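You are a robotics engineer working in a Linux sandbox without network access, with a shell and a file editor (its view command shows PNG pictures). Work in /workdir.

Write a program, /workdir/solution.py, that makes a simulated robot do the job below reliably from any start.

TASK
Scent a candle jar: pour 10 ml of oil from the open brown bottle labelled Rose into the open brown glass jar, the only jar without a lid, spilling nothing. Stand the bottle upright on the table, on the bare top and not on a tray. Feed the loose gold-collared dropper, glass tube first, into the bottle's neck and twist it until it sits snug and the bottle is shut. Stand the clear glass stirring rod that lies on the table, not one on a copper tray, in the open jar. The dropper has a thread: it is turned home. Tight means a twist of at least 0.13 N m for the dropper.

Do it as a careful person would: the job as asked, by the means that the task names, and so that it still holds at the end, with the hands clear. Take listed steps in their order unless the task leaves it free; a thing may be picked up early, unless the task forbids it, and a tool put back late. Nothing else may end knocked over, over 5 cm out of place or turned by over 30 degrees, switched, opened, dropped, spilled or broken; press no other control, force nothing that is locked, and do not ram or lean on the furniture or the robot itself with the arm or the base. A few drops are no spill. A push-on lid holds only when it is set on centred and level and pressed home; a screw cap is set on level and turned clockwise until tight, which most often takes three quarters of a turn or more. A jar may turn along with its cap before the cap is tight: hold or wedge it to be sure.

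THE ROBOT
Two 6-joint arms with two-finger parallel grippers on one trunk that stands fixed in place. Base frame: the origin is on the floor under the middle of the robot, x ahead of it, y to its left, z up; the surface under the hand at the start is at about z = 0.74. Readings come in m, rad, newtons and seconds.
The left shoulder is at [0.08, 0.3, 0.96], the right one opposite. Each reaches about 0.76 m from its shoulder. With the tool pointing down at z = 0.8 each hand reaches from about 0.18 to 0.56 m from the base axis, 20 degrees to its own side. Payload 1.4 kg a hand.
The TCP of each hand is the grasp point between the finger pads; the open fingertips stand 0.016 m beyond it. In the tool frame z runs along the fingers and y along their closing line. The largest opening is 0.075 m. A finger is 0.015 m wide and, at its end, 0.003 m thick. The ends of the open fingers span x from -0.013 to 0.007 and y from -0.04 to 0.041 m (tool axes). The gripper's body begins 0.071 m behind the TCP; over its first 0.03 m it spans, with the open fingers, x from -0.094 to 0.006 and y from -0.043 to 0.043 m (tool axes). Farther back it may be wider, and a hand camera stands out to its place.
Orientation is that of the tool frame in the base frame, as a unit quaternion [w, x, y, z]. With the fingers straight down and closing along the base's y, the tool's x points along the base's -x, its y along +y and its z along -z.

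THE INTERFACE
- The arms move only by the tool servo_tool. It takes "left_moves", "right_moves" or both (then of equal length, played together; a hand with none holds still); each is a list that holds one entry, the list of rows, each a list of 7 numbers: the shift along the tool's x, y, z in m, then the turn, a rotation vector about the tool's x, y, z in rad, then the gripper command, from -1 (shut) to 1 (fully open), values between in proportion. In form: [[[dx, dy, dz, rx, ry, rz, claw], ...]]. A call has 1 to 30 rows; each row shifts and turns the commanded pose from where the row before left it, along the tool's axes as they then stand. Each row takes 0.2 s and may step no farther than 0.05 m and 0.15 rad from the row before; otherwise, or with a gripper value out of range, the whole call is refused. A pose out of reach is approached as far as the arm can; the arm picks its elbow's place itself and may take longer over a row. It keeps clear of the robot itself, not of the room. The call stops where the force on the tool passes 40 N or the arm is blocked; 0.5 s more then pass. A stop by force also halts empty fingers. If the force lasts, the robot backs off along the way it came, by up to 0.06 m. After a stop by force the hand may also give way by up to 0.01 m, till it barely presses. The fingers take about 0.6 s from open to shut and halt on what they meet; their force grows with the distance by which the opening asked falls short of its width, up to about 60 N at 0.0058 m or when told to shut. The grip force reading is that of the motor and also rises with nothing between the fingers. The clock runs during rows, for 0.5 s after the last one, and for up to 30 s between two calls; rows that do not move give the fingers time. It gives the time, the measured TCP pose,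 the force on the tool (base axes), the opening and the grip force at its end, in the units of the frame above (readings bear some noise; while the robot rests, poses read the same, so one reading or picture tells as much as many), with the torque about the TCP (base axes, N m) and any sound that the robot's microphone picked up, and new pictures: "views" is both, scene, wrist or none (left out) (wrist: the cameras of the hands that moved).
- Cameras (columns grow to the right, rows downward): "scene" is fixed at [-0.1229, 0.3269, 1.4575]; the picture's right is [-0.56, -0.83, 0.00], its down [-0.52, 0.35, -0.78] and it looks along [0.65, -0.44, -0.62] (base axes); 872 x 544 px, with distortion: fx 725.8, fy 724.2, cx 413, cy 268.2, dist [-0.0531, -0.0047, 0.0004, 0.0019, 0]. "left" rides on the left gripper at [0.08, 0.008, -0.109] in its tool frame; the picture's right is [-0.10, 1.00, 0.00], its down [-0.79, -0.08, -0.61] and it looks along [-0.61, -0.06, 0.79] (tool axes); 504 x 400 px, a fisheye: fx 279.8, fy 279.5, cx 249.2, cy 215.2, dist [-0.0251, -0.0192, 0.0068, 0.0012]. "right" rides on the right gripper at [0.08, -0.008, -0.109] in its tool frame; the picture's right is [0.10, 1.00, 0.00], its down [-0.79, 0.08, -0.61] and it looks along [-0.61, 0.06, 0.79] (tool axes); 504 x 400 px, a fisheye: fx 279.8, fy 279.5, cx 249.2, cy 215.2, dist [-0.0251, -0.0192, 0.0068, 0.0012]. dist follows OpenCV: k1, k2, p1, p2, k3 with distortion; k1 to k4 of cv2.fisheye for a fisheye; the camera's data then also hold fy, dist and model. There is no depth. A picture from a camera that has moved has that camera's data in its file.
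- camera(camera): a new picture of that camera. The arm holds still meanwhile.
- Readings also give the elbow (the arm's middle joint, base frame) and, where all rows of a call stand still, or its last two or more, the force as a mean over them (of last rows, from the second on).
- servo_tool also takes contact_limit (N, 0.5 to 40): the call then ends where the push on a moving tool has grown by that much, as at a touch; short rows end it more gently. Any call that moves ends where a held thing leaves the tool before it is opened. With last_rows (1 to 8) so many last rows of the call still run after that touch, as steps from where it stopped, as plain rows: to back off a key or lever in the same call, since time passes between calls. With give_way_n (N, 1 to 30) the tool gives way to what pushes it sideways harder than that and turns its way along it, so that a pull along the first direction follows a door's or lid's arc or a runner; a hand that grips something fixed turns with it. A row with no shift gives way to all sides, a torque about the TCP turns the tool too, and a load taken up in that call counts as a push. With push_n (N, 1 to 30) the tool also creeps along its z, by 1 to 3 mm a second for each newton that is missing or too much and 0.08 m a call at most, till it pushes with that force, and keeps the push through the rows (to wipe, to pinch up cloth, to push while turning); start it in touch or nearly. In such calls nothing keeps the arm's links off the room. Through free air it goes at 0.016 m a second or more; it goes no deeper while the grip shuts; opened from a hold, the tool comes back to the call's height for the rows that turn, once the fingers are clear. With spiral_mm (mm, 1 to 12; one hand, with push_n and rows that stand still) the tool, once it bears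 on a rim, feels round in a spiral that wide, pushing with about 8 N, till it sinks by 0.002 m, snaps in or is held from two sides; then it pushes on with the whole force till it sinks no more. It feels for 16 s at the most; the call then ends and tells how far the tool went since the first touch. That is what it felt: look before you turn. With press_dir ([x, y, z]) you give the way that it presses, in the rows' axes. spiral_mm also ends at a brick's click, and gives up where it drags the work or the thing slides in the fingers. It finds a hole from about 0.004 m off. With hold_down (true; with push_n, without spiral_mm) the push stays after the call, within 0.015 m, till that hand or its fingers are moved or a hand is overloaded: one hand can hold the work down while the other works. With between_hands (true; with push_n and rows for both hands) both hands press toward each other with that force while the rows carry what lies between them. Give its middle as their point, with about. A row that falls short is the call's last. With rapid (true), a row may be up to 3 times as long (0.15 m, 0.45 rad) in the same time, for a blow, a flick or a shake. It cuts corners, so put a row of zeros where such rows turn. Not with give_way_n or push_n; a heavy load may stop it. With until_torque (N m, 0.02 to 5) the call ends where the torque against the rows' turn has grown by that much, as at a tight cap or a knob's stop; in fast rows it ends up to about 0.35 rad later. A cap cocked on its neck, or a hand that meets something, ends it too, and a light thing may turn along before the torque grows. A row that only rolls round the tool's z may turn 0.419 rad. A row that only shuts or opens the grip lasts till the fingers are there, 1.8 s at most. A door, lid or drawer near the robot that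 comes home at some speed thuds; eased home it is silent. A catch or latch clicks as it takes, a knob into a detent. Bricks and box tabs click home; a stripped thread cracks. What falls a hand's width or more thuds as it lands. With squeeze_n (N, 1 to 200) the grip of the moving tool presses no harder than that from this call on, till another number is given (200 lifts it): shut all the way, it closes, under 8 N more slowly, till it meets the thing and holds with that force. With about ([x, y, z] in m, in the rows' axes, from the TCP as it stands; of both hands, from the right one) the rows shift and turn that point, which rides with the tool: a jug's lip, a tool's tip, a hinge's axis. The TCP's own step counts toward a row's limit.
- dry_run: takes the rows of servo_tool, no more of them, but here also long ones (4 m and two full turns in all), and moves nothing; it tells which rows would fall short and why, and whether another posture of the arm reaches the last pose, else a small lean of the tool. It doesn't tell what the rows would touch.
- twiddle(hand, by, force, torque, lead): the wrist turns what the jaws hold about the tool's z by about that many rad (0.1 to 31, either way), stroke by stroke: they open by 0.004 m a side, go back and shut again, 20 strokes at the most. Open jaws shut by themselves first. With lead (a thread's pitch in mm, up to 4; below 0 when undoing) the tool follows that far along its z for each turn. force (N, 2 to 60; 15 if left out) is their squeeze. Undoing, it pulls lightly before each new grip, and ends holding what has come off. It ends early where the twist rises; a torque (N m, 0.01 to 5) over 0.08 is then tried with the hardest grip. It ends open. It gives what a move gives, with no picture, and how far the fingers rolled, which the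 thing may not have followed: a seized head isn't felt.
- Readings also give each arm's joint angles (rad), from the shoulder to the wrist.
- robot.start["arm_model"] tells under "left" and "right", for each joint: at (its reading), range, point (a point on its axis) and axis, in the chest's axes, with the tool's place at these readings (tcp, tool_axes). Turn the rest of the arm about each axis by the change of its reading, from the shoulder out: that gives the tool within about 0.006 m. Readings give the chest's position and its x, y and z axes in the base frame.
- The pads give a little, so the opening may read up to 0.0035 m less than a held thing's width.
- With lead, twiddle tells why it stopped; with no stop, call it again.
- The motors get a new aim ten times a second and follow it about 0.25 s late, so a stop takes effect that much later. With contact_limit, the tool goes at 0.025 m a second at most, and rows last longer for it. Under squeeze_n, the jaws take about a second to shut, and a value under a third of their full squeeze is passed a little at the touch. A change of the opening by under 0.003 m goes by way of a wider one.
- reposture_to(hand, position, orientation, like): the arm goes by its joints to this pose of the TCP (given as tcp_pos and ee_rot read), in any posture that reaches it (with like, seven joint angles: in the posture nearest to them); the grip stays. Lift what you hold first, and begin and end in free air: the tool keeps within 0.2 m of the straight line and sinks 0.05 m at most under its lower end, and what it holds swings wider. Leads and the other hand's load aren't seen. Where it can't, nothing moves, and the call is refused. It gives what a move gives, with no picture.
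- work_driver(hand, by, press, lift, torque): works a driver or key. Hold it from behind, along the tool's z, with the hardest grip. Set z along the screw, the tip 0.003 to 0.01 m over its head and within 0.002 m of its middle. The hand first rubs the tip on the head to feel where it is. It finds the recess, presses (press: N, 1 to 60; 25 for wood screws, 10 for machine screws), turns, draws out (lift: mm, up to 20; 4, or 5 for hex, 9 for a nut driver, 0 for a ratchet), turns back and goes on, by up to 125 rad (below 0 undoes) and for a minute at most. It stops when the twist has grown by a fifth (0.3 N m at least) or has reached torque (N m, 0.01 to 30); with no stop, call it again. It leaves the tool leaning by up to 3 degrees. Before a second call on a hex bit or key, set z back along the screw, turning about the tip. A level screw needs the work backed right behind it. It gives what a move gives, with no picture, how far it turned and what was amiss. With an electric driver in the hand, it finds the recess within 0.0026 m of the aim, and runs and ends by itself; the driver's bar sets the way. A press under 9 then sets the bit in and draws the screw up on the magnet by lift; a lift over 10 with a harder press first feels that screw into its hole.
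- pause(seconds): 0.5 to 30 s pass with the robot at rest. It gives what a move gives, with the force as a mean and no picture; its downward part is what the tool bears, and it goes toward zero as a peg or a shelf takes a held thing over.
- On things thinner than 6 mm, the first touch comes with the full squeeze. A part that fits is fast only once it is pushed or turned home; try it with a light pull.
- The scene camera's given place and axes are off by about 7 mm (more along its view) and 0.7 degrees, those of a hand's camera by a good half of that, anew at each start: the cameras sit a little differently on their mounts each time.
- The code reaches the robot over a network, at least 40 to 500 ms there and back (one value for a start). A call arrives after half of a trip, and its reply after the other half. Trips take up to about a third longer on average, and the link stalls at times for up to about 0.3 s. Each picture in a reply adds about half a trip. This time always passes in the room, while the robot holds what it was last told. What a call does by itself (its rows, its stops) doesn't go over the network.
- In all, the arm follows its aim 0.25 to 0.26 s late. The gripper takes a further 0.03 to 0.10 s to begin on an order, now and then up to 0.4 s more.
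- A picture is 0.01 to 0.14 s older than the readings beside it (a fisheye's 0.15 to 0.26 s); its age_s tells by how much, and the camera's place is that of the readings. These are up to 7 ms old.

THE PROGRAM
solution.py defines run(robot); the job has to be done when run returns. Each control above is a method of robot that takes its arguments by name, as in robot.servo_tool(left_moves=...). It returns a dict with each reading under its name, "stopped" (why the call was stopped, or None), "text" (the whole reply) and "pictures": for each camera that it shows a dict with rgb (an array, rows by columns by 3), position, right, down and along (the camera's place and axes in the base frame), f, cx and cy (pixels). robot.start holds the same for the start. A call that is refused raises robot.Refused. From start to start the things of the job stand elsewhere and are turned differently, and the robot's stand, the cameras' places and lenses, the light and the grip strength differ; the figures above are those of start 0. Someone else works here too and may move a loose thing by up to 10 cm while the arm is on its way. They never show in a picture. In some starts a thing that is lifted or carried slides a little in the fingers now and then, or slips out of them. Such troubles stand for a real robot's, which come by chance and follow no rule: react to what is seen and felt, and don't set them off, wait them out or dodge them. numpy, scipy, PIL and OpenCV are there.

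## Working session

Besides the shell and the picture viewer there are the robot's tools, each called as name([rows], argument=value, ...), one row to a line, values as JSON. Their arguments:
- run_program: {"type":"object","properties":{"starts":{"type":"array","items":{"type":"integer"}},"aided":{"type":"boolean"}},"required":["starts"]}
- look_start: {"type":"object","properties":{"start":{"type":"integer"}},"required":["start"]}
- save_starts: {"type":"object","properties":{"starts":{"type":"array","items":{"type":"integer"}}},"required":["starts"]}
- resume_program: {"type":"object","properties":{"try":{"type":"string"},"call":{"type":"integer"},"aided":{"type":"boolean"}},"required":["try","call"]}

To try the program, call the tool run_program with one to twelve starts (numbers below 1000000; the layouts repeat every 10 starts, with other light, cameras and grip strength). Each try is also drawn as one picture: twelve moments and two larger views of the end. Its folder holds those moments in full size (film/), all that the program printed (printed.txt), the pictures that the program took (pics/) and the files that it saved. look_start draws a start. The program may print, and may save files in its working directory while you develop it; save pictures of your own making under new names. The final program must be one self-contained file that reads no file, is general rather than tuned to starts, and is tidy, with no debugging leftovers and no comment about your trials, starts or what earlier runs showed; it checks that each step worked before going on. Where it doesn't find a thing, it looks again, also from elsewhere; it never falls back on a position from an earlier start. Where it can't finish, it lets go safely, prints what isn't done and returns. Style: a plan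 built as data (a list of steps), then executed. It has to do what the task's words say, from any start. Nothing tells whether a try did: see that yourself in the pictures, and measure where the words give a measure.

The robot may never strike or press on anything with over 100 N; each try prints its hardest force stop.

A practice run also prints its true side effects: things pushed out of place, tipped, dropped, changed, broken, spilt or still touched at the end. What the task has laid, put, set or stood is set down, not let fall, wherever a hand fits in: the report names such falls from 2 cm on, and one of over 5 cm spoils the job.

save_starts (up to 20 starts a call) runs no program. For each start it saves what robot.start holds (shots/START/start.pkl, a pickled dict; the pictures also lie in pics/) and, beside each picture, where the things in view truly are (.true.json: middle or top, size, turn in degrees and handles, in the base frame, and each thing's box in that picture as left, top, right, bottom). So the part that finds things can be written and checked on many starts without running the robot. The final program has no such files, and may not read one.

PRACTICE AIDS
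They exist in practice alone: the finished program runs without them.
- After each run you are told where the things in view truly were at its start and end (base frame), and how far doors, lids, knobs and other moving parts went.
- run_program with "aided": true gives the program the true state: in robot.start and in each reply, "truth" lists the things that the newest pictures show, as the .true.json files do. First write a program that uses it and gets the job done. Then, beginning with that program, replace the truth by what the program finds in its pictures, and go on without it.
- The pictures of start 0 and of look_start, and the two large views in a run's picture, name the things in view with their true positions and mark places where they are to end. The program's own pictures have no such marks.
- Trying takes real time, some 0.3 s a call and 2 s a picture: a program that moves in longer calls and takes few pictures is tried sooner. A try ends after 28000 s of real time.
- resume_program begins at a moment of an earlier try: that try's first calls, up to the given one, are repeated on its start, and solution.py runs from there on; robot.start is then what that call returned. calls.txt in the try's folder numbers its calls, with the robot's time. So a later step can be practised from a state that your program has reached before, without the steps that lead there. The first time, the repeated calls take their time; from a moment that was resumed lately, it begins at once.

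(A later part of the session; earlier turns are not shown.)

```bash
cd /workdir/dev; ls; wc -l base.py survey.py motion.py vision.py job.py; cat job.py
```

```text
a1.py
a10.py
a11.py
a12.py
a13.py
a14.py
a15.py
a16.py
a17.py
a18.py
a19.py
a2.py
a20.py
a21.py
a22.py
a23.py
a24.py
a25.py
a26.py
a27.py
a28.py
a29.py
a3.py
a30.py
a31.py
a32.py
a4.py
a5.py
a6.py
a7.py
a8.py
a9.py
ba0.py
base.py
base0.py
build.py
calib.py
devtools.py
e1.py
e10.py
e11.py
e2.py
e3.py
e4.py
e5.py
e6.py
e7.py
e8.py
e9.py
ed.py
fake.py
job.py
job_v1.py
job_v2.py
job_v3.py
job_v4.py
job_v5.py
jt.py
k1.py
lv.py
lv2.py
lv3.py
motion.py
motion0.py
mv.py
offline.py
resurvey.py
show.py
sm.sh
survey.py
sv.py
vision.py
vision_v5.py
vt.py
x.py
zs.py
  194 base.py
  191 survey.py
  270 motion.py
  357 vision.py
  755 job.py
 1767 total
from vision import *  # DEV

DOSE = 10.0
TIGHT = 0.22
TILT_PER_ML = 0.74 * DEG
SEATED = 0.09
SPARE = 0.026
BOTTLE_GRIP, BOTTLE_DIP = 0.043, 35 * DEG
FINGERTIPS = np.array([[0.005, -0.0398, 0.016], [0.005, 0.0398, 0.016]])
SURVEY_PLACES = [(0.46, 0.33, 0.92, 0, 80), (0.50, 0.36, 0.92, 45, 75), (0.47, 0.33, 0.91, 5, 50),
                 (0.50, 0.32, 0.92, -45, 80), (0.50, 0.26, 0.93, -95, 80), (0.47, 0.17, 0.93, -70, 52)]
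LOOKOUTS = [(0.48, -0.04, 0.92, -40, 56), (0.38, 0.0, 0.91, -10, 66), (0.33, 0.12, 0.89, -20, 85)]
PARK = (0.30, 0.42, 0.93, 25, 80)
PARK_UPRIGHT = (0.42, 0.42, 0.92, 20, 35)
WORK_MIDDLE = np.array([0.42, 0.03, TABLE])
BOTTLE_SPOT = np.array([0.37, 0.12, TABLE])
LAYING_SPOT = np.array([0.35, -0.04, TABLE])


def fingertip(grey, near):
    """The pixel where a dark finger ends."""
    half, zoom = 28, 4
    x, y = np.round(near).astype(int) - half
    patch = cv2.GaussianBlur(grey, (0, 0), 0.6)[y:y + 2 * half, x:x + 2 * half]
    patch = cv2.resize(patch, None, fx=zoom, fy=zoom, interpolation=cv2.INTER_CUBIC)
    dark = (patch < (np.percentile(patch, 3) + np.median(patch)) / 2).astype(np.uint8)
    _, labels, stats, _ = cv2.connectedComponentsWithStats(dark)
    rows, columns = np.nonzero(labels == 1 + stats[1:, cv2.CC_STAT_AREA].argmax())
    return (np.array([columns[rows < rows.min() + 3 * zoom].mean(), rows.min()]) + 0.5) / zoom - 0.5 + [x, y]


def posture(arm, place):
    """The joint angles for a place (x, y, z, yaw, dip) of the left hand, mirrored for the right."""
    x, y, z, yaw, dip = place
    pose = frame(tool_rot(arm.sign * yaw * DEG, dip * DEG), [x, arm.sign * y, z])
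    return arm.chain.solve(pose, arm.chain.rest, arm.chain.reported)


def facing(arm, point):
    return bearing(point - arm.chain.points[0])


def across(foot):
    """The way that the right hand's fingers point when both hands work on the bottle, clear of the trunk."""
    return np.interp(foot[0], [0.3, 0.36], [90, 70]) * DEG


def side_grasp(point, yaw, dip, short=0.0):
    return frame(tool_rot(yaw, dip), point - short * heading(yaw))


def lying_grasp(name, pose, sense, lean):
    """The grasp from above on the dropper's collar or the rod's end, with the fingertips at the table."""
    point = apply(pose, sense * {"dropper": 0.001, "rod": 0.042}[name] * UP)
    rot = tool_rot(bearing(sense * pose[:3, 2]), np.pi / 2 + lean)
    return frame(rot, point - rot[:, 2] * (TABLE + 0.017 - point[2]) / np.cos(lean))


def steadying_grasp(foot):
    """A low grasp on the bottle with the camera uppermost, which leaves its neck free for the other hand."""
    return frame(tool_rot(across(foot), 132 * DEG), foot + 0.046 * UP)


def twisting_grasps(foot, height=0.085):
    """Grasps on the collar along one clockwise stroke."""
    return [side_grasp(foot + (height + 0.002) * UP, across(foot) + off * DEG, 20 * DEG, 0.006) for off in np.linspace(35, -37, 16)]


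def upright(hold, point, yaw):
    """The tool's pose that has the held thing upright at the point while the fingers point along `yaw`."""
    return frame(turn((yaw - bearing(inverse(hold)[:3, 2])) * UP), point) @ inverse(hold)


def tilt_that_keeps(ml):
    """The tilt at which the bottle stops running with this much left; the oil clings 0.004 m deep over its lip."""
    cells = (np.indices((28, 28, 88)).reshape(3, -1).T + [-13.5, -13.5, 2]) / 1000
    cells = cells[np.hypot(cells[:, 0], cells[:, 1]) < np.interp(cells[:, 2], *BOTTLE.profile.T) - BOTTLE.radius + BORE]
    tilts = np.arange(40, 120, 0.5) * DEG
    kept = [np.sum((cells - [0.002, 0, BOTTLE.height]) @ [-np.sin(tilt), 0, np.cos(tilt)] < 0) / 1000 for tilt in tilts]
    return float(np.interp(-ml, -np.array(kept), tilts))


def choose(options, merit, what):
    """The first option that is good enough, or else the best one."""
    best, chosen = 0.0, None
    for option in options:
        value = merit(option)
        if value > best + 0.02:
            best, chosen = value, option
        if best > 0.7:
            break
    log("choose", what, best, chosen)  # LOG
    if chosen is None:
        raise Trouble(f"there is no way to {what}")
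    return chosen


class Worker:
    """Finds things on the table, picks them up and puts them down."""

    def __init__(self, robot):
        self.rig = Rig(robot)
        self.left, self.right = self.arms = list(self.rig.arms.values())
        self.poses, self.views, self.bare = self.rig.poses, {}, None

    def see(self, arm):
        view = develop(self.rig.look(arm.side), arm.width)
        keep(self, view)  # LOG
        return view

    def survey(self):
        """Calibrates arms and cameras, and notes what lies where."""
        rig, survey = self.rig, self.rig.survey
        survey.add(*map(rig.look, ("scene", *SIDES)))
        for place in SURVEY_PLACES:
            rig.play({arm: [posture(arm, place)] for arm in self.arms})
            survey.add(*map(rig.look, SIDES))
        for side in SIDES:
            views = [view for view in survey.views if view.side == side]
            grey = np.percentile([view.rgb.mean(-1) for view in views], 70, axis=0).astype(np.float32)
            tips = [fingertip(grey, near) for near in views[0].project(FINGERTIPS, survey.mount(side))]
            survey.tips[side] = views[0], FINGERTIPS, np.array(tips)
        for arm in (self.right, self.left):
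            self.park(rig.other(arm))
            for place in LOOKOUTS:
                rig.travel(arm, posture(arm, place))
                survey.add(rig.look(arm.side))
        if min(map(survey.tied, SIDES)) < 5:
            raise Trouble("the cameras' pictures do not fit together")
        views = [develop(view, WIDE) for view in survey.views if view.side]
        for name, side in (("jar", "left"), ("bottle", "left"), ("dropper", "right"), ("rod", "right")):
            self.locate(name, [view for view in views if view.side == side][-5:], WORK_MIDDLE, 0.3)
        self.bare = bare_room(views, Plan.GRID[::2, ::2], rig.posts.get("dropper", []) + rig.posts.get("rod", []))

    def holder(self, name):
        return next((arm for arm in self.arms if arm.holds == name), None)

    def note(self, name, pose):
        """Records where a thing rests, as an obstacle too."""
        solid, self.poses[name] = KINDS[name].solid, pose
        if KINDS[name].search is find_standing:
            self.rig.posts[name] = [(*pose[:2, 3], solid.radius, pose[2, 3] + solid.height)]
        else:
            self.rig.posts[name] = [(x, y, radius + 0.002, z + radius) for x, y, z, radius in solid.balls(pose)]

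    def room_at(self, point, but=()):
        """How far a point of the table is from everything on it."""
        cell = np.round((point[:2] - Plan.CORNER) / (2 * Plan.PITCH)).astype(int).clip(0, np.array(self.bare.shape) - 1)
        posts = [post for name, posts in self.rig.posts.items() if name not in but for post in posts]
        return min([self.bare[tuple(cell)]] + [np.hypot(point[0] - x, point[1] - y) - radius for x, y, radius, _ in posts])

    def locate(self, name, views, middle, reach):
        """Searches the views for a thing and notes it; tells whether they show it."""
        kind, best, agreed = KINDS[name], None, KINDS[name].sure + 0.1
        taken = [(KINDS[other].solid, self.poses[other]) for other in self.rig.posts if other != name]
        for guess, score in kind.search(kind.solid, views, np.r_[middle[:2], kind.rest], reach, taken) if views else ():
            log("  guess", name, guess[:3, 3], score)  # LOG
            if score < kind.least or agreed > 0.6:
                break
            best, agreed = max((best, agreed), fit(kind.parts, views, guess, kind.spread), key=lambda found: found[1])
        log("locate", name, best, agreed)  # LOG
        if best is not None:
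            self.note(name, best)
            self.views[name] = views
        return best is not None

    def visit(self, arm, poses):
        """Goes to the first of the poses that the arm can get to; tells whether there was one."""
        for joints in map(arm.reach, poses):
            path = joints is not None and self.rig.clearance(arm, joints) > 0.015 and self.rig.route(arm, joints)
            if path:
                self.rig.play({arm: path})
                self.rig.undo_drift(arm)
                return True
        return False

    def peer(self, arm, point, swerve, distance=0.25):
        """Looks down at a point from one side; gives no view where the arm cannot get there."""
        dips = np.interp(point[0], [0.24, 0.34], [92, 68]), 60, 48
        rots = [tool_rot(facing(arm, point) + arm.sign * swerve * DEG, dip * DEG) for dip in dips]
        sights = [[0.08, 0, -0.109] + (distance + more) * unit([-0.25, 0, 1]) for more in (0, 0.04, 0.08)]
        return [self.see(arm)] if self.visit(arm, [frame(rot, point - rot @ sight) for rot in rots for sight in sights]) else []

    def watch(self, arm, point):
        """Brings the other hand's camera to see this hand's work from the side."""
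        yaws = bearing(arm.pose()[:3, 2]) + arm.sign * np.array([105, 90, 120, 75, 135, 60]) * DEG
        places = [side_grasp(point, yaw, dip * DEG, short) for short, yaw, dip in product((0.115, 0.16, 0.21), yaws, (45, 55, 30))]
        if not self.visit(self.rig.other(arm), places):
            raise Trouble("there is no place to watch from")

    def find(self, name, arm):
        """Looks for a thing afresh: near its last place, and failing that all over the table, with either hand."""
        free = [arm for arm in (arm, self.rig.other(arm)) if not arm.holds]
        for which, *swerves in ((0, -25, 20), (0, 45, -5), (-1, -25, 20), (-1, -50, 5), (0, 30, -40)):
            arm = free[which]
            self.park(self.rig.other(arm))
            arm.opening = WIDE
            if name in self.poses:
                point = np.r_[self.poses[name][:2, 3], TABLE + 0.025]
                views = [view for swerve in swerves for view in self.peer(arm, point, swerve)]
                if name == "bottle":
                    self.locate("jar", views, point, 0.2)
                if self.locate(name, views, point, 0.19 if name == "rod" else 0.13):
                    if np.linalg.norm(self.poses[name][:2, 3] - point[:2]) < 0.04:
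                        return self.poses[name]
                    continue
            spots = [WORK_MIDDLE + [x, y, 0] for x, y in ((-0.08, 0.2), (0.1, 0.14), (0.04, -0.1), (-0.1, -0.16), (-0.1, 0.02))]
            self.locate(name, [view for spot in spots for view in self.peer(arm, spot, swerves[1] / 2, 0.29)], WORK_MIDDLE, 0.36)
        raise Trouble(f"the {name} cannot be found")

    def confirm(self, name, *views):
        """Checks in the views that the thing has not been moved, and refines its pose."""
        kind = KINDS[name]
        pose, agreed = fit(kind.parts, views, self.poses[name], np.minimum(kind.spread, [1, 1, 1, 0.002, 0.002, 0.0005]))
        log("confirm", name, 1000 * (pose - self.poses[name])[:3, 3], agreed)  # LOG
        if agreed < kind.sure or apart(pose, self.poses[name])[0] > 0.008:
            raise Trouble(f"the {name} is not where it was")
        self.note(name, pose)
        return pose

    def regard(self, arm, *views):
        """Finds how the held thing sits in the fingers now; gives its pose."""
        kind, views, pose, agreed = KINDS[arm.holds], views or [self.see(arm)], None, 0.35
        for count, (swing, slide) in enumerate(product((0, 0.12, -0.12, 0.24, -0.24), (0, -0.006, 0.006, -0.012, -0.018, -0.024))):
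            guess = arm.pose() @ frame(turn([0, swing, 0])) @ arm.hold @ frame(None, slide * UP)
            pose, agreed = max((pose, agreed), fit(kind.parts, views, guess, HELD), key=lambda found: found[1])
            if agreed > 0.83 - 0.015 * count:
                break
        log("regard", arm.holds, agreed, *([] if pose is None else [1000 * (inverse(arm.pose()) @ pose - arm.hold)[:3, 3], (inverse(arm.pose()) @ pose - arm.hold)[:3, 2] / DEG]))  # LOG
        if pose is None:
            raise Trouble(f"the {arm.holds} cannot be made out in the hand")
        for _ in range(3):
            pose = fit(kind.parts, views, pose, HELD, (3, 2))[0]
        self.carry(arm, arm.holds, inverse(arm.pose()) @ pose)
        return pose

    def sight(self, arm, name):
        """Measures the held thing against the standing one, with both hands' cameras from two sides."""
        views = [self.see(arm), self.see(self.rig.other(arm))]
        pose = self.confirm(name, *views)
        for view in views:
            off = (pose - fit(KINDS[name].parts, [view], pose, [0, 0, 0, 0.002, 0.002, 0.001], (3, 3))[0])[:3, 3]
            ray = unit(apply(pose, 0.05 * UP) - view.pose[:3, 3])
            view.pose = shifted(view.pose, off - ray * (ray @ off))
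        mark("sight", vp=[view.pose for view in views])  # LOG
        return self.regard(arm, *views)

    def ease(self, arm, poses, opening=None, ignore=()):
        """How well the arm keeps off its joints' ends and off other things along the poses; below 0 it cannot go."""
        first = arm.reach(poses[0])
        path = None if first is None else arm.follow(poses, first)
        if path is None:
            return -1.0
        free = min(self.rig.clearance(arm, joints, opening, False, [*SIDES, *ignore], TABLE - 0.03) for joints in path)
        return min(min(map(arm.chain.margin, path)) / 0.3 - 0.15, (free - 0.004) / 0.016, 1.0)

    def ease_down(self, arm, grasp, name, spare=SPARE):
        return self.ease(arm, [shifted(grasp, 0.05 * UP), grasp], KINDS[name].width + spare, [name])

    def park(self, arm):
        joints = posture(arm, PARK_UPRIGHT if arm.holds == "bottle" else PARK)
        if np.max(abs(arm.aim - joints)) > 0.05:
            self.rig.travel(arm, joints)
        if not arm.holds:
            arm.opening = WIDE

    def rise(self, arm):
        """Lifts the hand straight up, till what it holds is above all that stands on the table."""
        pose = arm.aimed_pose()
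        lowest = min([pose[2, 3], *apply(pose, arm.burden[:, :3])[:, 2]])
        for lift in (TABLE + 0.125 - lowest) * np.array([1, 0.7, 0.4]):
            if lift > 0 and arm.follow(line(pose, shifted(pose, lift * UP))):
                self.rig.glide(arm, shifted(pose, lift * UP), step=0.012)
                return

    def withdraw(self, arm):
< truncated lines 360-529 >
... down its outside."""
        arm, dry = self.left, tilt - 16 * DEG

        def swing(*angles):
            lead = inverse(arm.pose()) @ arm.aimed_pose()
            self.rig.glide(arm, *[self.tipped(*way, angle) @ lead for angle in angles], step=0.02, swing=0.12)

        try:
            swing(*np.linspace(0, dry, 16))
            view = self.see(arm)
            view.free &= ~BOTTLE.mask(view, self.regard(arm, view), 2)
            log("dry", self.stream_room(way), fit(KINDS["jar"].parts, [view], self.poses["jar"], NEARBY)[1], np.arccos((arm.pose() @ arm.hold)[2, 2]) / DEG, self.rig.robot.truth.get("dropper bottle", {}).get("tilt"))  # LOG
            if self.stream_room(way) < 0.007 or fit(KINDS["jar"].parts, [view], self.poses["jar"], NEARBY)[1] < 0.4:
                raise Trouble("the oil would not fall clear into the jar")
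            swing(*np.linspace(dry, tilt, 7)[1:], *np.linspace(tilt, dry, 7))
            log("tilt", 0, tilt / DEG)  # LOG
        finally:
            if arm.holds:
                swing(*np.linspace(np.arccos((arm.pose() @ arm.hold)[2, 2]), 0, 16))

    def pour(self):
        """Pours in parts, and measures after each what the bottle has lost."""
        arm, cling, share = self.left, 1.5 * DEG, 0.55
        if "jar" not in self.poses:
            self.find("jar", self.right)
        way = self.pouring_way()
        self.rise(arm)
        self.rig.travel(arm, self.tipped(*way, 0))
        full, left = self.gauge(way)
        for _ in range(12):
            missing = DOSE - (full - left)
            log("poured", full - left, "of", full)  # LOG
            if missing < 0.4:
                return
            part = max(share * missing, 0.5)
            expected = left - part
            self.tip(way, tilt_that_keeps(left) + cling + part * TILT_PER_ML)
            full, left = self.gauge(way)
            cling, share = cling + 0.8 * (left - expected) * TILT_PER_ML, 0.8
        raise Trouble("the oil does not run")

    def workable(self, spot):
        """How well both hands can get at a bottle that stands on the spot."""
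        ignore = ["bottle", "dropper"][:1 + self.fed]
        return min(self.ease(self.left, [steadying_grasp(spot)], 0.057, ignore), self.ease(self.right, twisting_grasps(spot)[::5], 0.035, ignore))

    def stand_bottle(self):
        """Stands the bottle on a bare spot of the table where both hands can work on it, unless it is on one."""
        arm, foot = self.left, self.poses["bottle"][:3, 3]
        if not arm.holds and self.room_at(foot, ["bottle", "dropper"]) > 0.02 and self.workable(foot) > 0.1:
            return
        self.take_bottle()

        def cost(spot):
            gaps = [min(np.hypot(spot[0] - x, spot[1] - y) for x, y, _, _ in posts) for posts in self.rig.posts.values()]
            return np.linalg.norm((spot - BOTTLE_SPOT) * [1, 0.5, 0]) + 3 * np.maximum(0.115 - np.array(gaps), 0).sum()

        def merit(place):
            tool = upright(arm.hold, *place)
            return min(self.ease(arm, [shifted(tool, 0.11 * UP), tool, tool @ frame(None, -0.05 * UP)], 0.057), self.workable(place[0]))

        spots = sorted((spot for spot in grid(BOTTLE_SPOT, (0.08, 0.2), 0.02) if self.room_at(spot) > 0.045), key=cost)
        spot, yaw = choose([(spot, facing(arm, spot) - off * DEG) for spot in spots for off in (15, 50)], merit, "stand the bottle on bare table")
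        self.rise(arm)
        self.rig.travel(arm, upright(arm.hold, spot + 0.11 * UP, yaw))
        self.rig.glide(arm, upright(arm.hold, spot + 0.03 * UP, yaw))
        self.regard(arm)
        self.lower(arm, upright(arm.hold, spot, yaw), 0.025 * UP - 0.045 * heading(yaw))
        self.confirm("bottle", self.see(arm))

    def over_neck(self, height):
        """The right tool's pose that has the dropper on the bottle's axis, with its collar at this height."""
        foot = self.poses["bottle"][:3, 3]
        return upright(self.right.hold, foot + height * UP, across(foot))

    def tube_tip(self):
        """How far the tip of the dropper's tube is from the bottle's axis, and how high above its foot."""
        off = apply(self.sight(self.right, "bottle"), TUBE.profile[0, 0] * UP) - self.poses["bottle"][:3, 3]
        log("tip", 1000 * off, *true_gap(self))  # LOG
        return np.hypot(*off[:2]), off[2]

    def feed(self):
        rig, arm = self.rig, self.right
        if self.fed:
            return
        if self.holder("dropper") and not (arm.holds and arm.hold[0, 2] < 0 and arm.hold[2, 2] < -0.15):
            self.lay_down(self.holder("dropper"))
        if not arm.holds:
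            self.take_lying("dropper", [(arm, 1, 20 * DEG)])
        self.park(self.left)
        self.rise(arm)
        rig.travel(arm, self.over_neck(0.195))
        self.watch(arm, self.poses["bottle"][:3, 3] + 0.125 * UP)
        for _ in range(7):
            aside, height = self.tube_tip()
            if aside < 0.0017 and height < BOTTLE.height + 0.009:
                break
            rig.creep(arm, self.over_neck(0.176 if aside > 0.005 else 0.169))
            rig.creep(arm, self.over_neck(0.169))
        else:
            raise Trouble("the tube does not come over the bottle's neck")
        rig.creep(arm, self.over_neck(0.154), 0.004)
        aside, height = self.tube_tip()
        if aside > 0.007 or height > BOTTLE.height - 0.002:
            raise Trouble("the tube does not go into the bottle")
        for height in (0.136, 0.118, 0.105):
            rig.creep(arm, self.over_neck(height), 0.002)
        self.fed = True

    def steady_bottle(self):
        rig, arm = self.rig, self.left
        if arm.opening > 0:
            grasp, arm.opening = steadying_grasp(self.poses["bottle"][:3, 3]), 0.057
            rig.travel(arm, shifted(grasp, 0.03 * UP - 0.06 * heading(bearing(grasp[:3, 2]))))
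            rig.glide(arm, grasp, step=0.008)
            rig.settle(arm, grasp)
            self.clasp(arm, "bottle")

    def collar_on_bottle(self, *views):
        """How high on the bottle the views show the collar; None where they show none."""
        heights = []
        for view in views:
            bottle = fit(KINDS["bottle"].parts, [view], self.poses["bottle"], NEARBY)[0]
            heights.append(collar_height(view, bottle))
            log("collar", heights[-1], 1000 * (bottle - self.poses["bottle"])[:3, 3], *true_gap(self)); mark("collar", b=bottle)  # LOG
        return None if None in heights else float(np.mean(heights))

    def grasp_collar(self, height, stage, squeeze=200):
        """Brings the right hand's fingers round the collar, at this stage of a stroke, and shuts them."""
        rig, arm = self.rig, self.right
        self.note("bottle", frame(None, np.r_[apply(self.left.pose() @ self.left.hold, height * UP)[:2], self.poses["bottle"][2, 3]]))
        self.note("dropper", shifted(self.poses["bottle"], height * UP))
        stroke, arm.opening = twisting_grasps(self.poses["bottle"][:3, 3], height), 0.035
        if apart(arm.pose(), stroke[0])[0] > 0.03:
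            rig.travel(arm, stroke[7] @ frame(None, -0.05 * UP))
        nearest = np.argmin([apart(arm.pose(), grasp)[1] for grasp in stroke])
        rig.glide(arm, *stroke[nearest:stage:-1], stroke[stage], step=0.008, swing=0.12)
        rig.settle(arm, stroke[stage], 0.0015)
        self.clasp(arm, "dropper", squeeze)
        return stroke

    def seat(self):
        """Feels the collar down over the neck, lets go and looks whether it sits."""
        rig, arm = self.rig, self.right
        for spiral in (3, 4, 4, 5, 5, 4, None):
            if not arm.holds:
                rig.travel(arm, twisting_grasps(self.poses["bottle"][:3, 3])[7] @ frame(None, -0.05 * UP))
                height = self.collar_on_bottle(self.see(arm))
                if height is not None and height < SEATED:
                    return
                if height is not None and spiral:
                    self.grasp_collar(height, 7)
                    self.carry(arm, "dropper", arm.hold)
            if not (arm.holds and spiral):
                raise Trouble("the collar does not go over the bottle's neck")
            rig.creep(arm, self.over_neck(0.1))
            rig.play({arm: [arm.aim]}, push_n=5, spiral_mm=spiral, press_dir=(-arm.aimed_pose()[2, :3]).tolist())
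            log("felt", (arm.pose() @ arm.hold - self.poses["bottle"])[2, 3])  # LOG
            if (arm.pose() @ arm.hold - self.poses["bottle"])[2, 3] < SEATED + 0.003:
                self.withdraw(arm)
            else:
                rig.creep(arm, self.over_neck(0.104))

    def twist(self):
        """Turns the collar, stroke by stroke, till both wrists feel that it is tight."""
        rig, arm, twists = self.rig, self.right, []
        for _ in range(10):
            stroke = self.grasp_collar(0.085, 0, 40)
            for k in range(1, len(stroke), 3):
                rig.glide(arm, *[shifted(grasp, -0.001 * UP) for grasp in stroke[k:k + 3]])
                twists.append((arm.torque[2] - self.left.torque[2]) / 2)
                if np.mean(twists[-2:]) > TIGHT + np.clip(np.median(twists[:8]), 0, 0.1):
                    log("twists", np.array(twists), 14.4 * len(twists))  # LOG
                    return
            rig.grip(arm, 0.035)
        log("twists", np.array(twists))  # LOG
        raise Trouble("the dropper does not get tight")

    def leave_bottle(self):
        self.withdraw(self.right)
        self.withdraw(self.left)
        view = self.see(self.right)
        self.confirm("bottle", view)
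        height = self.collar_on_bottle(view)
        if height is None or height > SEATED:
            raise Trouble("the dropper does not sit on the bottle")

    def rod_path(self, hold, yaw, swerve):
        """The tool's poses that bring the rod down into the jar and lean it on the rim."""
        floor = self.poses["jar"][:3, 3] + JAR_FLOOR * UP
        poses = [upright(hold, floor + (ROD.height + lift) * UP, yaw) for lift in (0.105, 0.05, 0.008, 0)]
        return poses[:-1] + [turned(poses[-1], floor, cross(UP, heading(yaw + swerve)) * 17 * DEG)]

    def rod_way(self, arm, hold):
        best = facing(arm, self.poses["jar"][:3, 3])
        ways = [(best + off * DEG, swerve * DEG) for off, swerve in product((0, 20, -20), (0, 50, -50, 90, -90))]
        return choose(ways, lambda way: self.ease(arm, self.rod_path(hold, *way), 0.033, ["jar"]) - 0.15, "reach the jar with the rod")

    def take_rod(self):
        if self.holder("rod"):
            return
        lying, lean, arms = along(KINDS["rod"].rest * UP, [1, 0, 0]), 12 * DEG, []
        for arm in (self.right, self.left):
            with suppress(Trouble):
                self.rod_way(arm, inverse(lying_grasp("rod", lying, 1, lean)) @ lying)
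                arms.append(arm)
        if not arms:
            raise Trouble("neither hand reaches the jar")
        self.take_lying("rod", list(product(arms, (1, -1), [lean])))

    def rod_stands(self):
        self.find("jar", self.left)
        log("rod_in_jar", rod_in_jar(self.views["jar"], self.poses["jar"]), self.rig.robot.truth.get("glass stirring rod")); mark("injar")  # LOG
        return rod_in_jar(self.views["jar"], self.poses["jar"]) > 0.028

    def stand_rod(self):
        rig, jar = self.rig, self.poses["jar"][:3, 3]
        if not self.holder("rod") and "rod" in self.poses and np.linalg.norm((self.poses["rod"][:3, 3] - jar)[:2]) < 0.06 and self.rod_stands():
            return
        self.take_rod()
        arm = self.holder("rod")
        if arm.hold[0, 2] > 0:
            self.carry(arm, "rod", arm.hold @ frame(turn([np.pi, 0, 0])))
        way = self.rod_way(arm, arm.hold)
        self.park(rig.other(arm))
        self.rise(arm)
        rig.travel(arm, self.rod_path(arm.hold, *way)[0])
        self.watch(arm, self.poses["jar"][:3, 3] + 0.16 * UP)
        self.sight(arm, "jar")
        for pose in self.rod_path(arm.hold, *way):
            rig.creep(arm, pose, 0.002)
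            log("rod", 1000 * (arm.pose() - pose)[:3, 3])  # LOG
        self.withdraw(arm)
        if not self.rod_stands():
            raise Trouble("the rod does not stand in the jar")

    def clear_hands(self):
        for arm in self.arms:
            self.park(arm)

    def back_off(self):
        """Takes both hands out of whatever they were at, keeping only what they carry."""
        with suppress(Trouble):
            self.rig.call("pause", seconds=1)
        for arm in (self.right, self.left):
            if (not arm.holds or self.fed and arm.holds == "dropper") and arm.pose()[2, 3] < TABLE + 0.14:
                self.withdraw(arm)
        for arm in sorted(self.arms, key=lambda arm: bool(arm.holds)):
            if arm.holds:
                self.rise(arm)
            self.park(arm)

    def look_again(self, names):
        for name in names:
            if not self.holder(name):
                self.find(name, self.left)
                if name == "bottle":
                    self.fed = not self.holder("dropper") and self.collar_on_bottle(*self.views[name]) is not None
        self.clear_hands()

    def give_up(self):
        with suppress(Trouble):
            self.back_off()
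        for arm in self.arms:
            with suppress(Trouble):
                if arm.holds == "bottle":
                    self.stand_bottle()
                elif arm.holds:
                    self.lay_down(arm)
                self.park(arm)


Step = namedtuple("Step", "goal actions look_again_for")
PLAN = [
    Step("survey the table", [Job.survey], []),
    Step("pour 10 ml of oil into the jar", [Job.take_bottle, Job.check_hold, Job.pour], ["jar"]),
    Step("stand the bottle on the bare table", [Job.stand_bottle], ["bottle"]),
    Step("feed the dropper into the bottle and twist it tight",
         [Job.stand_bottle, Job.feed, Job.steady_bottle, Job.seat, Job.twist, Job.leave_bottle], ["bottle"]),
    Step("stand the rod in the jar", [Job.stand_rod], ["jar"]),
    Step("clear the hands", [Job.clear_hands], []),
]
ATTEMPTS = 8


def carry_out(job, step):
    """Does a step, and begins it anew with a fresh look where it fails; tells whether it got done."""
    for attempt in range(ATTEMPTS):
        try:
            if attempt:
                job.back_off()
                job.look_again(step.look_again_for)
            for action in step.actions:
                action(job)
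                checkpoint(job.rig, job, action.__name__)  # LOG
            return True
        except (Trouble, LookupError, ValueError) as trouble:
            print(f"While trying to {step.goal}: {trouble}.")
            log("TROUBLE", trouble); isinstance(trouble, Trouble) or __import__("traceback").print_exc()  # LOG
    return False


def run(robot):
    job = Job(robot)
    for number, step in enumerate(PLAN):
        if not carry_out(job, step):
            job.give_up()
            print("Not done: " + "; ".join(step.goal for step in PLAN[number:]) + ".")
            return
    print("The job is done.")
```

```bash
cd /workdir; ls runs/046_start30; cat runs/046_start30/printed.txt | tail -30; grep -n "" runs/046_start30/log.txt | tail -40
```

```text
calls.txt
check_hold.ck
clear_hands.ck
feed.ck
film
film.png
leave_bottle.ck
log.txt
moves.pkl
pics
pour.ck
printed.txt
seat.ck
shots.pkl
solution.py
stand_bottle.ck
stand_rod.ck
steady_bottle.ck
survey.ck
take_bottle.ck
twist.ck
While trying to pour 10 ml of oil into the jar: the bottle has slid in the fingers.
The job is done.
113:[255/39] confirm bottle [-0.346  0.699  0.013] 0.9031
114:[255/39] regard dropper 0.7865 [0.405 0.102 0.389] [-0.042 -0.245  0.115]
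115:[255/39] tip [-0.3 -0.3 94.3] TRUE [  1.  -1. 166.] 0 138 B 0 -98
116:[259/41] confirm bottle [ 0.507 -0.407  0.069] 0.8768
117:[259/41] regard dropper 0.7509 [-0.065 -0.166 -0.279] [-0.049  0.059  0.128]
118:[259/41] tip [ 0.6 -0.1 83.1] TRUE [  1.  -1. 155.] 0 138 B 0 -98
119:[263/41] CHECKPOINT feed
120:[269/41] CHECKPOINT steady_bottle
121:[272/41]    stopped stopped in row 3 (right hand): it sank and bears again, or is held from two sides; the commanded pose is now the measured one
122:[272/41]    note ['the right tool went since the first touch: [0.0003, -0.0031, -0.0117]']
123:[273/41] felt 0.08783
124:[279/42] collar 0.0815 [ 1.4 -0.2  3. ] TRUE [ 0.  0. 85.] 0 138 B 0 -98
125:[279/42] CHECKPOINT seat
126:[336/42] twists [0.075 0.095 0.105 0.075 0.105 0.045 0.085 0.1   0.035 0.05  0.07  0.08  0.085 0.045 0.085 0.075 0.07  0.075 0.04  0.08  0.06  0.075 0.09  0.225 0.27  0.355] 374.4
127:[336/42] CHECKPOINT twist
128:[337/42]    note ["right hand out of reach, approached as far as the arm can: row 1 (row 1: the arm can't take that pose from this posture; short by 0.0 m and 0.052 rad)"]
129:[345/43] confirm bottle [ 1.7  1.3 -0.1] 0.5806
130:[345/43] collar 0.083 [ 0.014  0.534 -0.6  ] TRUE [ 0.  0. 82.] 0 137 B 0 -99
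131:[345/43] CHECKPOINT leave_bottle
132:[345/43] choose reach the jar with the rod 0.85 (0.6911 0)
133:[345/43] choose reach the jar with the rod 0.85 (-0.389 0)
134:[352/45]   guess rod [ 0.312 -0.023  0.744] 0.6384
135:[352/45] locate rod [[ 0.485  0.875  0.001] [ 0.317 -0.024  0.745]] 0.9483
136:[352/45] choose grasp the rod 1 (left 1 0.2094)
137:[356/46] confirm rod [ 0.485 -1.301  0.235] 0.6971
138:[361/47] confirm rod [0.43  0.269 0.201] 0.4479
139:[362/47] picked rod 0.007 [40.9  0.5 19.4] [ 0.554 -0.777 -1.026]
140:[363/47] choose reach the jar with the rod 0.4057 (-0.03996 0)
141:[370/49] confirm jar [-1.8  0.3  0.2] 0.8321
142:[370/49] regard rod 0.4444 [18.   2.   2.5] [-0.2 -1.   2.5]
143:[373/49] rod [-0.807 -0.007  0.191]
144:[375/49] rod [-0.94  -1.199  0.36 ]
145:[380/49] rod [-0.3 -0.4 -3.3]
146:[383/49] rod [ 0.22  -0.721  0.044]
147:[394/51]   guess jar [0.528 0.102 0.741] 0.6061
148:[394/51]   guess jar [0.518 0.107 0.741] 0.5291
149:[394/51] locate jar [[ 0.    -0.     1.   ] [ 0.529  0.103  0.742]] 0.9138
150:[394/51] rod_in_jar 0.04045 {'name': 'glass stirring rod', 'centre': [0.578, 0.088, 0.81], 'size': [0.124, 0.008, 0.008], 'yaw': -1.0, 'tilt': 116, 'foot_top_z': [0.752, 0.867]}
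151:[394/51] CHECKPOINT stand_rod
152:[395/51] CHECKPOINT clear_hands
```

```bash
cd /workdir/dev; sed -n 265,450p job.py
```

```text
            arm.opening = WIDE

    def rise(self, arm):
        """Lifts the hand straight up, till what it holds is above all that stands on the table."""
        pose = arm.aimed_pose()
        lowest = min([pose[2, 3], *apply(pose, arm.burden[:, :3])[:, 2]])
        for lift in (TABLE + 0.125 - lowest) * np.array([1, 0.7, 0.4]):
            if lift > 0 and arm.follow(line(pose, shifted(pose, lift * UP))):
                self.rig.glide(arm, shifted(pose, lift * UP), step=0.012)
                return

    def withdraw(self, arm):
        """Opens the fingers and draws them back from what is between them."""
        if arm.opening == 0:
            self.let_go(arm)
        pose = arm.aimed_pose()
        for back in (0.05, 0.03):
            if arm.follow(line(pose, pose @ frame(None, -back * UP))):
                self.rig.glide(arm, pose @ frame(None, -back * UP), step=0.008)
                self.rig.undo_drift(arm)
                return

    def clasp(self, arm, name, squeeze=200):
        """Shuts the fingers on the thing, which centres it between them."""
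        arm.hold = inverse(arm.pose()) @ self.poses[name]
        arm.hold[1, 3] = -arm.hold[1, 2] * inverse(arm.hold)[2, 3]
        if abs(self.rig.grip(arm, 0.0, squeeze_n=squeeze) - KINDS[name].width) > 0.0035:
            raise Trouble(f"the fingers have missed the {name}")

    def carry(self, arm, name, hold):
        arm.holds, arm.hold, arm.burden = name, hold, KINDS[name].solid.balls(hold)
        self.rig.posts.pop(name, None)

    def let_go(self, arm):
        if arm.holds:
            name = self.rig.unload(arm)
            self.note(name, self.poses[name])
        width = arm.width
        self.rig.grip(arm, width + 0.007)
        self.rig.grip(arm, min(width + SPARE, WIDE))

    def pick(self, arm, name, grasp_on, back, spare=SPARE):
        """Takes the thing up by the grasp that `grasp_on` gives for its pose, coming in from `back`."""
        rig = self.rig
        self.park(rig.other(arm))
        arm.opening = KINDS[name].width + spare
        rig.travel(arm, shifted(grasp_on(self.poses[name]), back))
        grasp = grasp_on(self.confirm(name, self.see(arm)))
        rig.glide(arm, shifted(grasp, 0.6 * back), grasp, step=0.008)
        rig.settle(arm, grasp)
        self.confirm(name, self.see(arm))
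        self.clasp(arm, name)
        log("picked", name, arm.width, 1000 * arm.hold[:3, 3], 1000 * (arm.pose() - grasp)[:3, 3])  # LOG
        self.carry(arm, name, arm.hold)
        rig.glide(arm, shifted(grasp, 0.03 * UP), step=0.005)

    def lower(self, arm, goal, back):
        """Sets the held thing down with the tool at the goal, lets go and draws back."""
        self.rig.glide(arm, shifted(goal, 0.008 * UP), step=0.008)
        self.rig.settle(arm, shifted(goal, 0.004 * UP))
        self.rig.settle(arm, shifted(goal, -0.0005 * UP), tries=3)
        self.let_go(arm)
        self.rig.glide(arm, shifted(arm.aimed_pose(), back), step=0.008)

    def lay_down(self, arm, merit=lambda place: 1.0):
        """Lays the held dropper or rod on free table, where `merit` of its pose is good."""
        name, held, places = arm.holds, arm.pose() @ arm.hold, []
        level = tool_rot(0, np.pi / 2 + np.arctan(arm.hold[2, 2] / arm.hold[0, 2])) @ arm.hold[:3, :3]
        for spot, off in product(grid(np.r_[LAYING_SPOT[:2], KINDS[name].rest], (0.07, 0.25), 0.02), (40, 70, 0, -40, -90)):
            yaw = facing(self.right, spot) + off * DEG
            place = frame(turn((yaw - bearing(level[:, 2])) * UP) @ level, spot)
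            if all(self.room_at(ball) > 0.03 for ball in KINDS[name].solid.balls(place)[::3]):
                places.append(place)
        places.sort(key=lambda place: np.dot(apart(place, held), [1, 0.03]))
        place = choose(places, lambda place: min(self.ease_down(arm, place @ inverse(arm.hold), name), merit(place)), f"lay the {name} down")
        self.rig.travel(arm, shifted(place @ inverse(arm.hold), 0.04 * UP))
        self.lower(arm, place @ inverse(arm.hold), 0.05 * UP)

    def take_lying(self, name, holds):
        """Picks the thing up by one of the holds (hand, sense, lean); where none is easy, first lays it elsewhere."""
        def merit(hold, pose=None, spare=SPARE / 2):
            grasp = lying_grasp(name, self.poses[name] if pose is None else pose, *hold[1:])
            tips = apply(grasp, [[-0.003, side * (KINDS[name].width + spare) / 2, 0.008] for side in (-1, 1)])
            bare = all(self.room_at(tip, KINDS) > 0.012 for tip in tips)
            return self.ease_down(hold[0], grasp, name, spare) * (1.0 if bare else 0.25)

        def take(holds):
            arm, *how = hold = choose(holds, merit, f"grasp the {name}")
            spare = SPARE if merit(hold, spare=SPARE) >= min(merit(hold), 0.3) else SPARE / 2
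            self.pick(arm, name, lambda pose: lying_grasp(name, pose, *how), 0.05 * UP, spare)
            return arm

        self.find(name, holds[0][0])
        others = list(product((self.right, self.left), (-1, 1, -0.2, 0.2), np.array([0, -15, 15, -30]) * DEG))
        direct = max(map(merit, holds))
        if direct < 0.3 and any(merit(hold) > direct + 0.1 for hold in others):
            self.lay_down(take(others), lambda place: max(merit(hold, place) for hold in holds))
            self.find(name, holds[0][0])
        take(holds)


class Job(Worker):
    """The steps of scenting the candle jar. Each can be begun again after it has failed."""

    def __init__(self, robot):
        super().__init__(robot)
        self.levels, self.fed, self.regrasps = [], False, 0

    def take_bottle(self):
        arm = self.left
        if arm.holds:
            return
        bottle = self.find("bottle", arm)
        label, best = label_bearing(self.views["bottle"], bottle), facing(arm, bottle[:3, 3]) - 35 * DEG

        def grasp(yaw, pose=bottle):
            return side_grasp(pose[:3, 3] + BOTTLE_GRIP * UP, yaw, BOTTLE_DIP, 0.006)

        def back(yaw):
            return 0.025 * UP - 0.05 * heading(yaw)

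        yaws = sorted(np.arange(-130, 70, 10) * DEG, key=lambda yaw: abs(yaw - best) + 5 * max(0, -np.cos(yaw - label) - 0.4))
        yaw = choose(yaws, lambda yaw: self.ease(arm, [shifted(grasp(yaw), back(yaw)), grasp(yaw)], 0.057, ["bottle", "dropper"][:1 + self.fed]), "grasp the bottle")
        self.pick(arm, "bottle", lambda pose: grasp(yaw, pose), back(yaw))
        self.regard(arm)

    def check_hold(self):
        """A bottle that has slid far in the fingers is put down, to be grasped anew."""
        tool = inverse(self.left.hold)
        if self.regrasps < 3 and (tool[2, 3] > BOTTLE_GRIP + 0.011 or abs(np.arcsin(-tool[2, 2]) - BOTTLE_DIP) > 7 * DEG):
            self.regrasps += 1
            self.stand_bottle()
            raise Trouble("the bottle has slid in the fingers")

    def tipped(self, yaw, swerve, tilt):
        """The left tool's pose that tips the bottle with its lip over the jar, as low as is safe."""
        hold, way, raised = self.left.hold, heading(yaw + swerve), max(np.cos(tilt), 0)
        lip = self.poses["jar"][:3, 3] + (JAR.height + 0.018) * UP - 0.004 * way
        pose = turned(upright(hold, lip - BOTTLE.height * UP - 0.007 * way, yaw), lip, cross(UP, way) * tilt)
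        pose = shifted(pose, 0.085 * raised ** 1.5 * UP)
        balls = np.vstack([hand_balls(2 * BOTTLE.radius), BOTTLE.balls(hold)])
        while room(np.c_[apply(pose, balls[:, :3]), balls[:, 3]], self.rig.posts["jar"]) < 0.013 + 0.02 * raised:
            pose = shifted(pose, 0.001 * UP)
        return pose

    def stream_room(self, way):
        """How far from the hand the oil falls."""
        pose, balls = self.tipped(*way, 92 * DEG), hand_balls(self.left.width)
        x, y, z = apply(pose @ self.left.hold, BOTTLE.height * UP)
        return room(np.c_[apply(pose, balls[:, :3]), balls[:, 3]], [(x, y, 0, z - 0.007)])

    def pouring_way(self):
        """The hand's yaw and the way from it that the bottle tips. A bottle that sits too badly is put down."""
        def merit(way):
            poses = (self.tipped(*way, tilt * DEG) for tilt in range(0, 106, 15))
            clear = (self.stream_room(way) - 0.0075) / 0.008
            return min(clear, self.ease(self.left, list(poses), ignore=["jar"])) if clear > 0 else 0

        best = facing(self.left, self.poses["jar"][:3, 3])
        ways = [(best + off * DEG, swerve * DEG) for swerve, off in product((-40, -50, -30, -60), (-40, -50, -30, -60, -20, 0))]
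        try:
            return choose(ways, merit, "tip the bottle over the jar")
        except Trouble:
            self.stand_bottle()
            raise

    def gauge(self, way):
        """How many ml the upright bottle in the hand held at first, and holds now."""
        self.rig.settle(self.left, self.tipped(*way, 0), 0.002)
        view = self.see(self.left)
        bottle = self.regard(self.left, view)
        self.check_hold()
        level = oil_level(view, bottle, 0.007, self.levels[-1] + 0.002 if self.levels else 0.06)
        mark("level", b=self.left.pose() @ self.left.hold)  # LOG
        if level is None:
            raise Trouble("the oil's level cannot be made out")
        self.levels.append(level)
        self.confirm("jar", view)
        return np.pi * BORE ** 2 * (np.array([self.levels[0], level]) - 0.0015) * 1e6

    def tip(self, way, tilt):
        """Tips the bottle this far and rights it at once, since a trickle would run down its outside."""
        arm, dry = self.left, tilt - 16 * DEG

        def swing(*angles):
            lead = inverse(arm.pose()) @ arm.aimed_pose()
```

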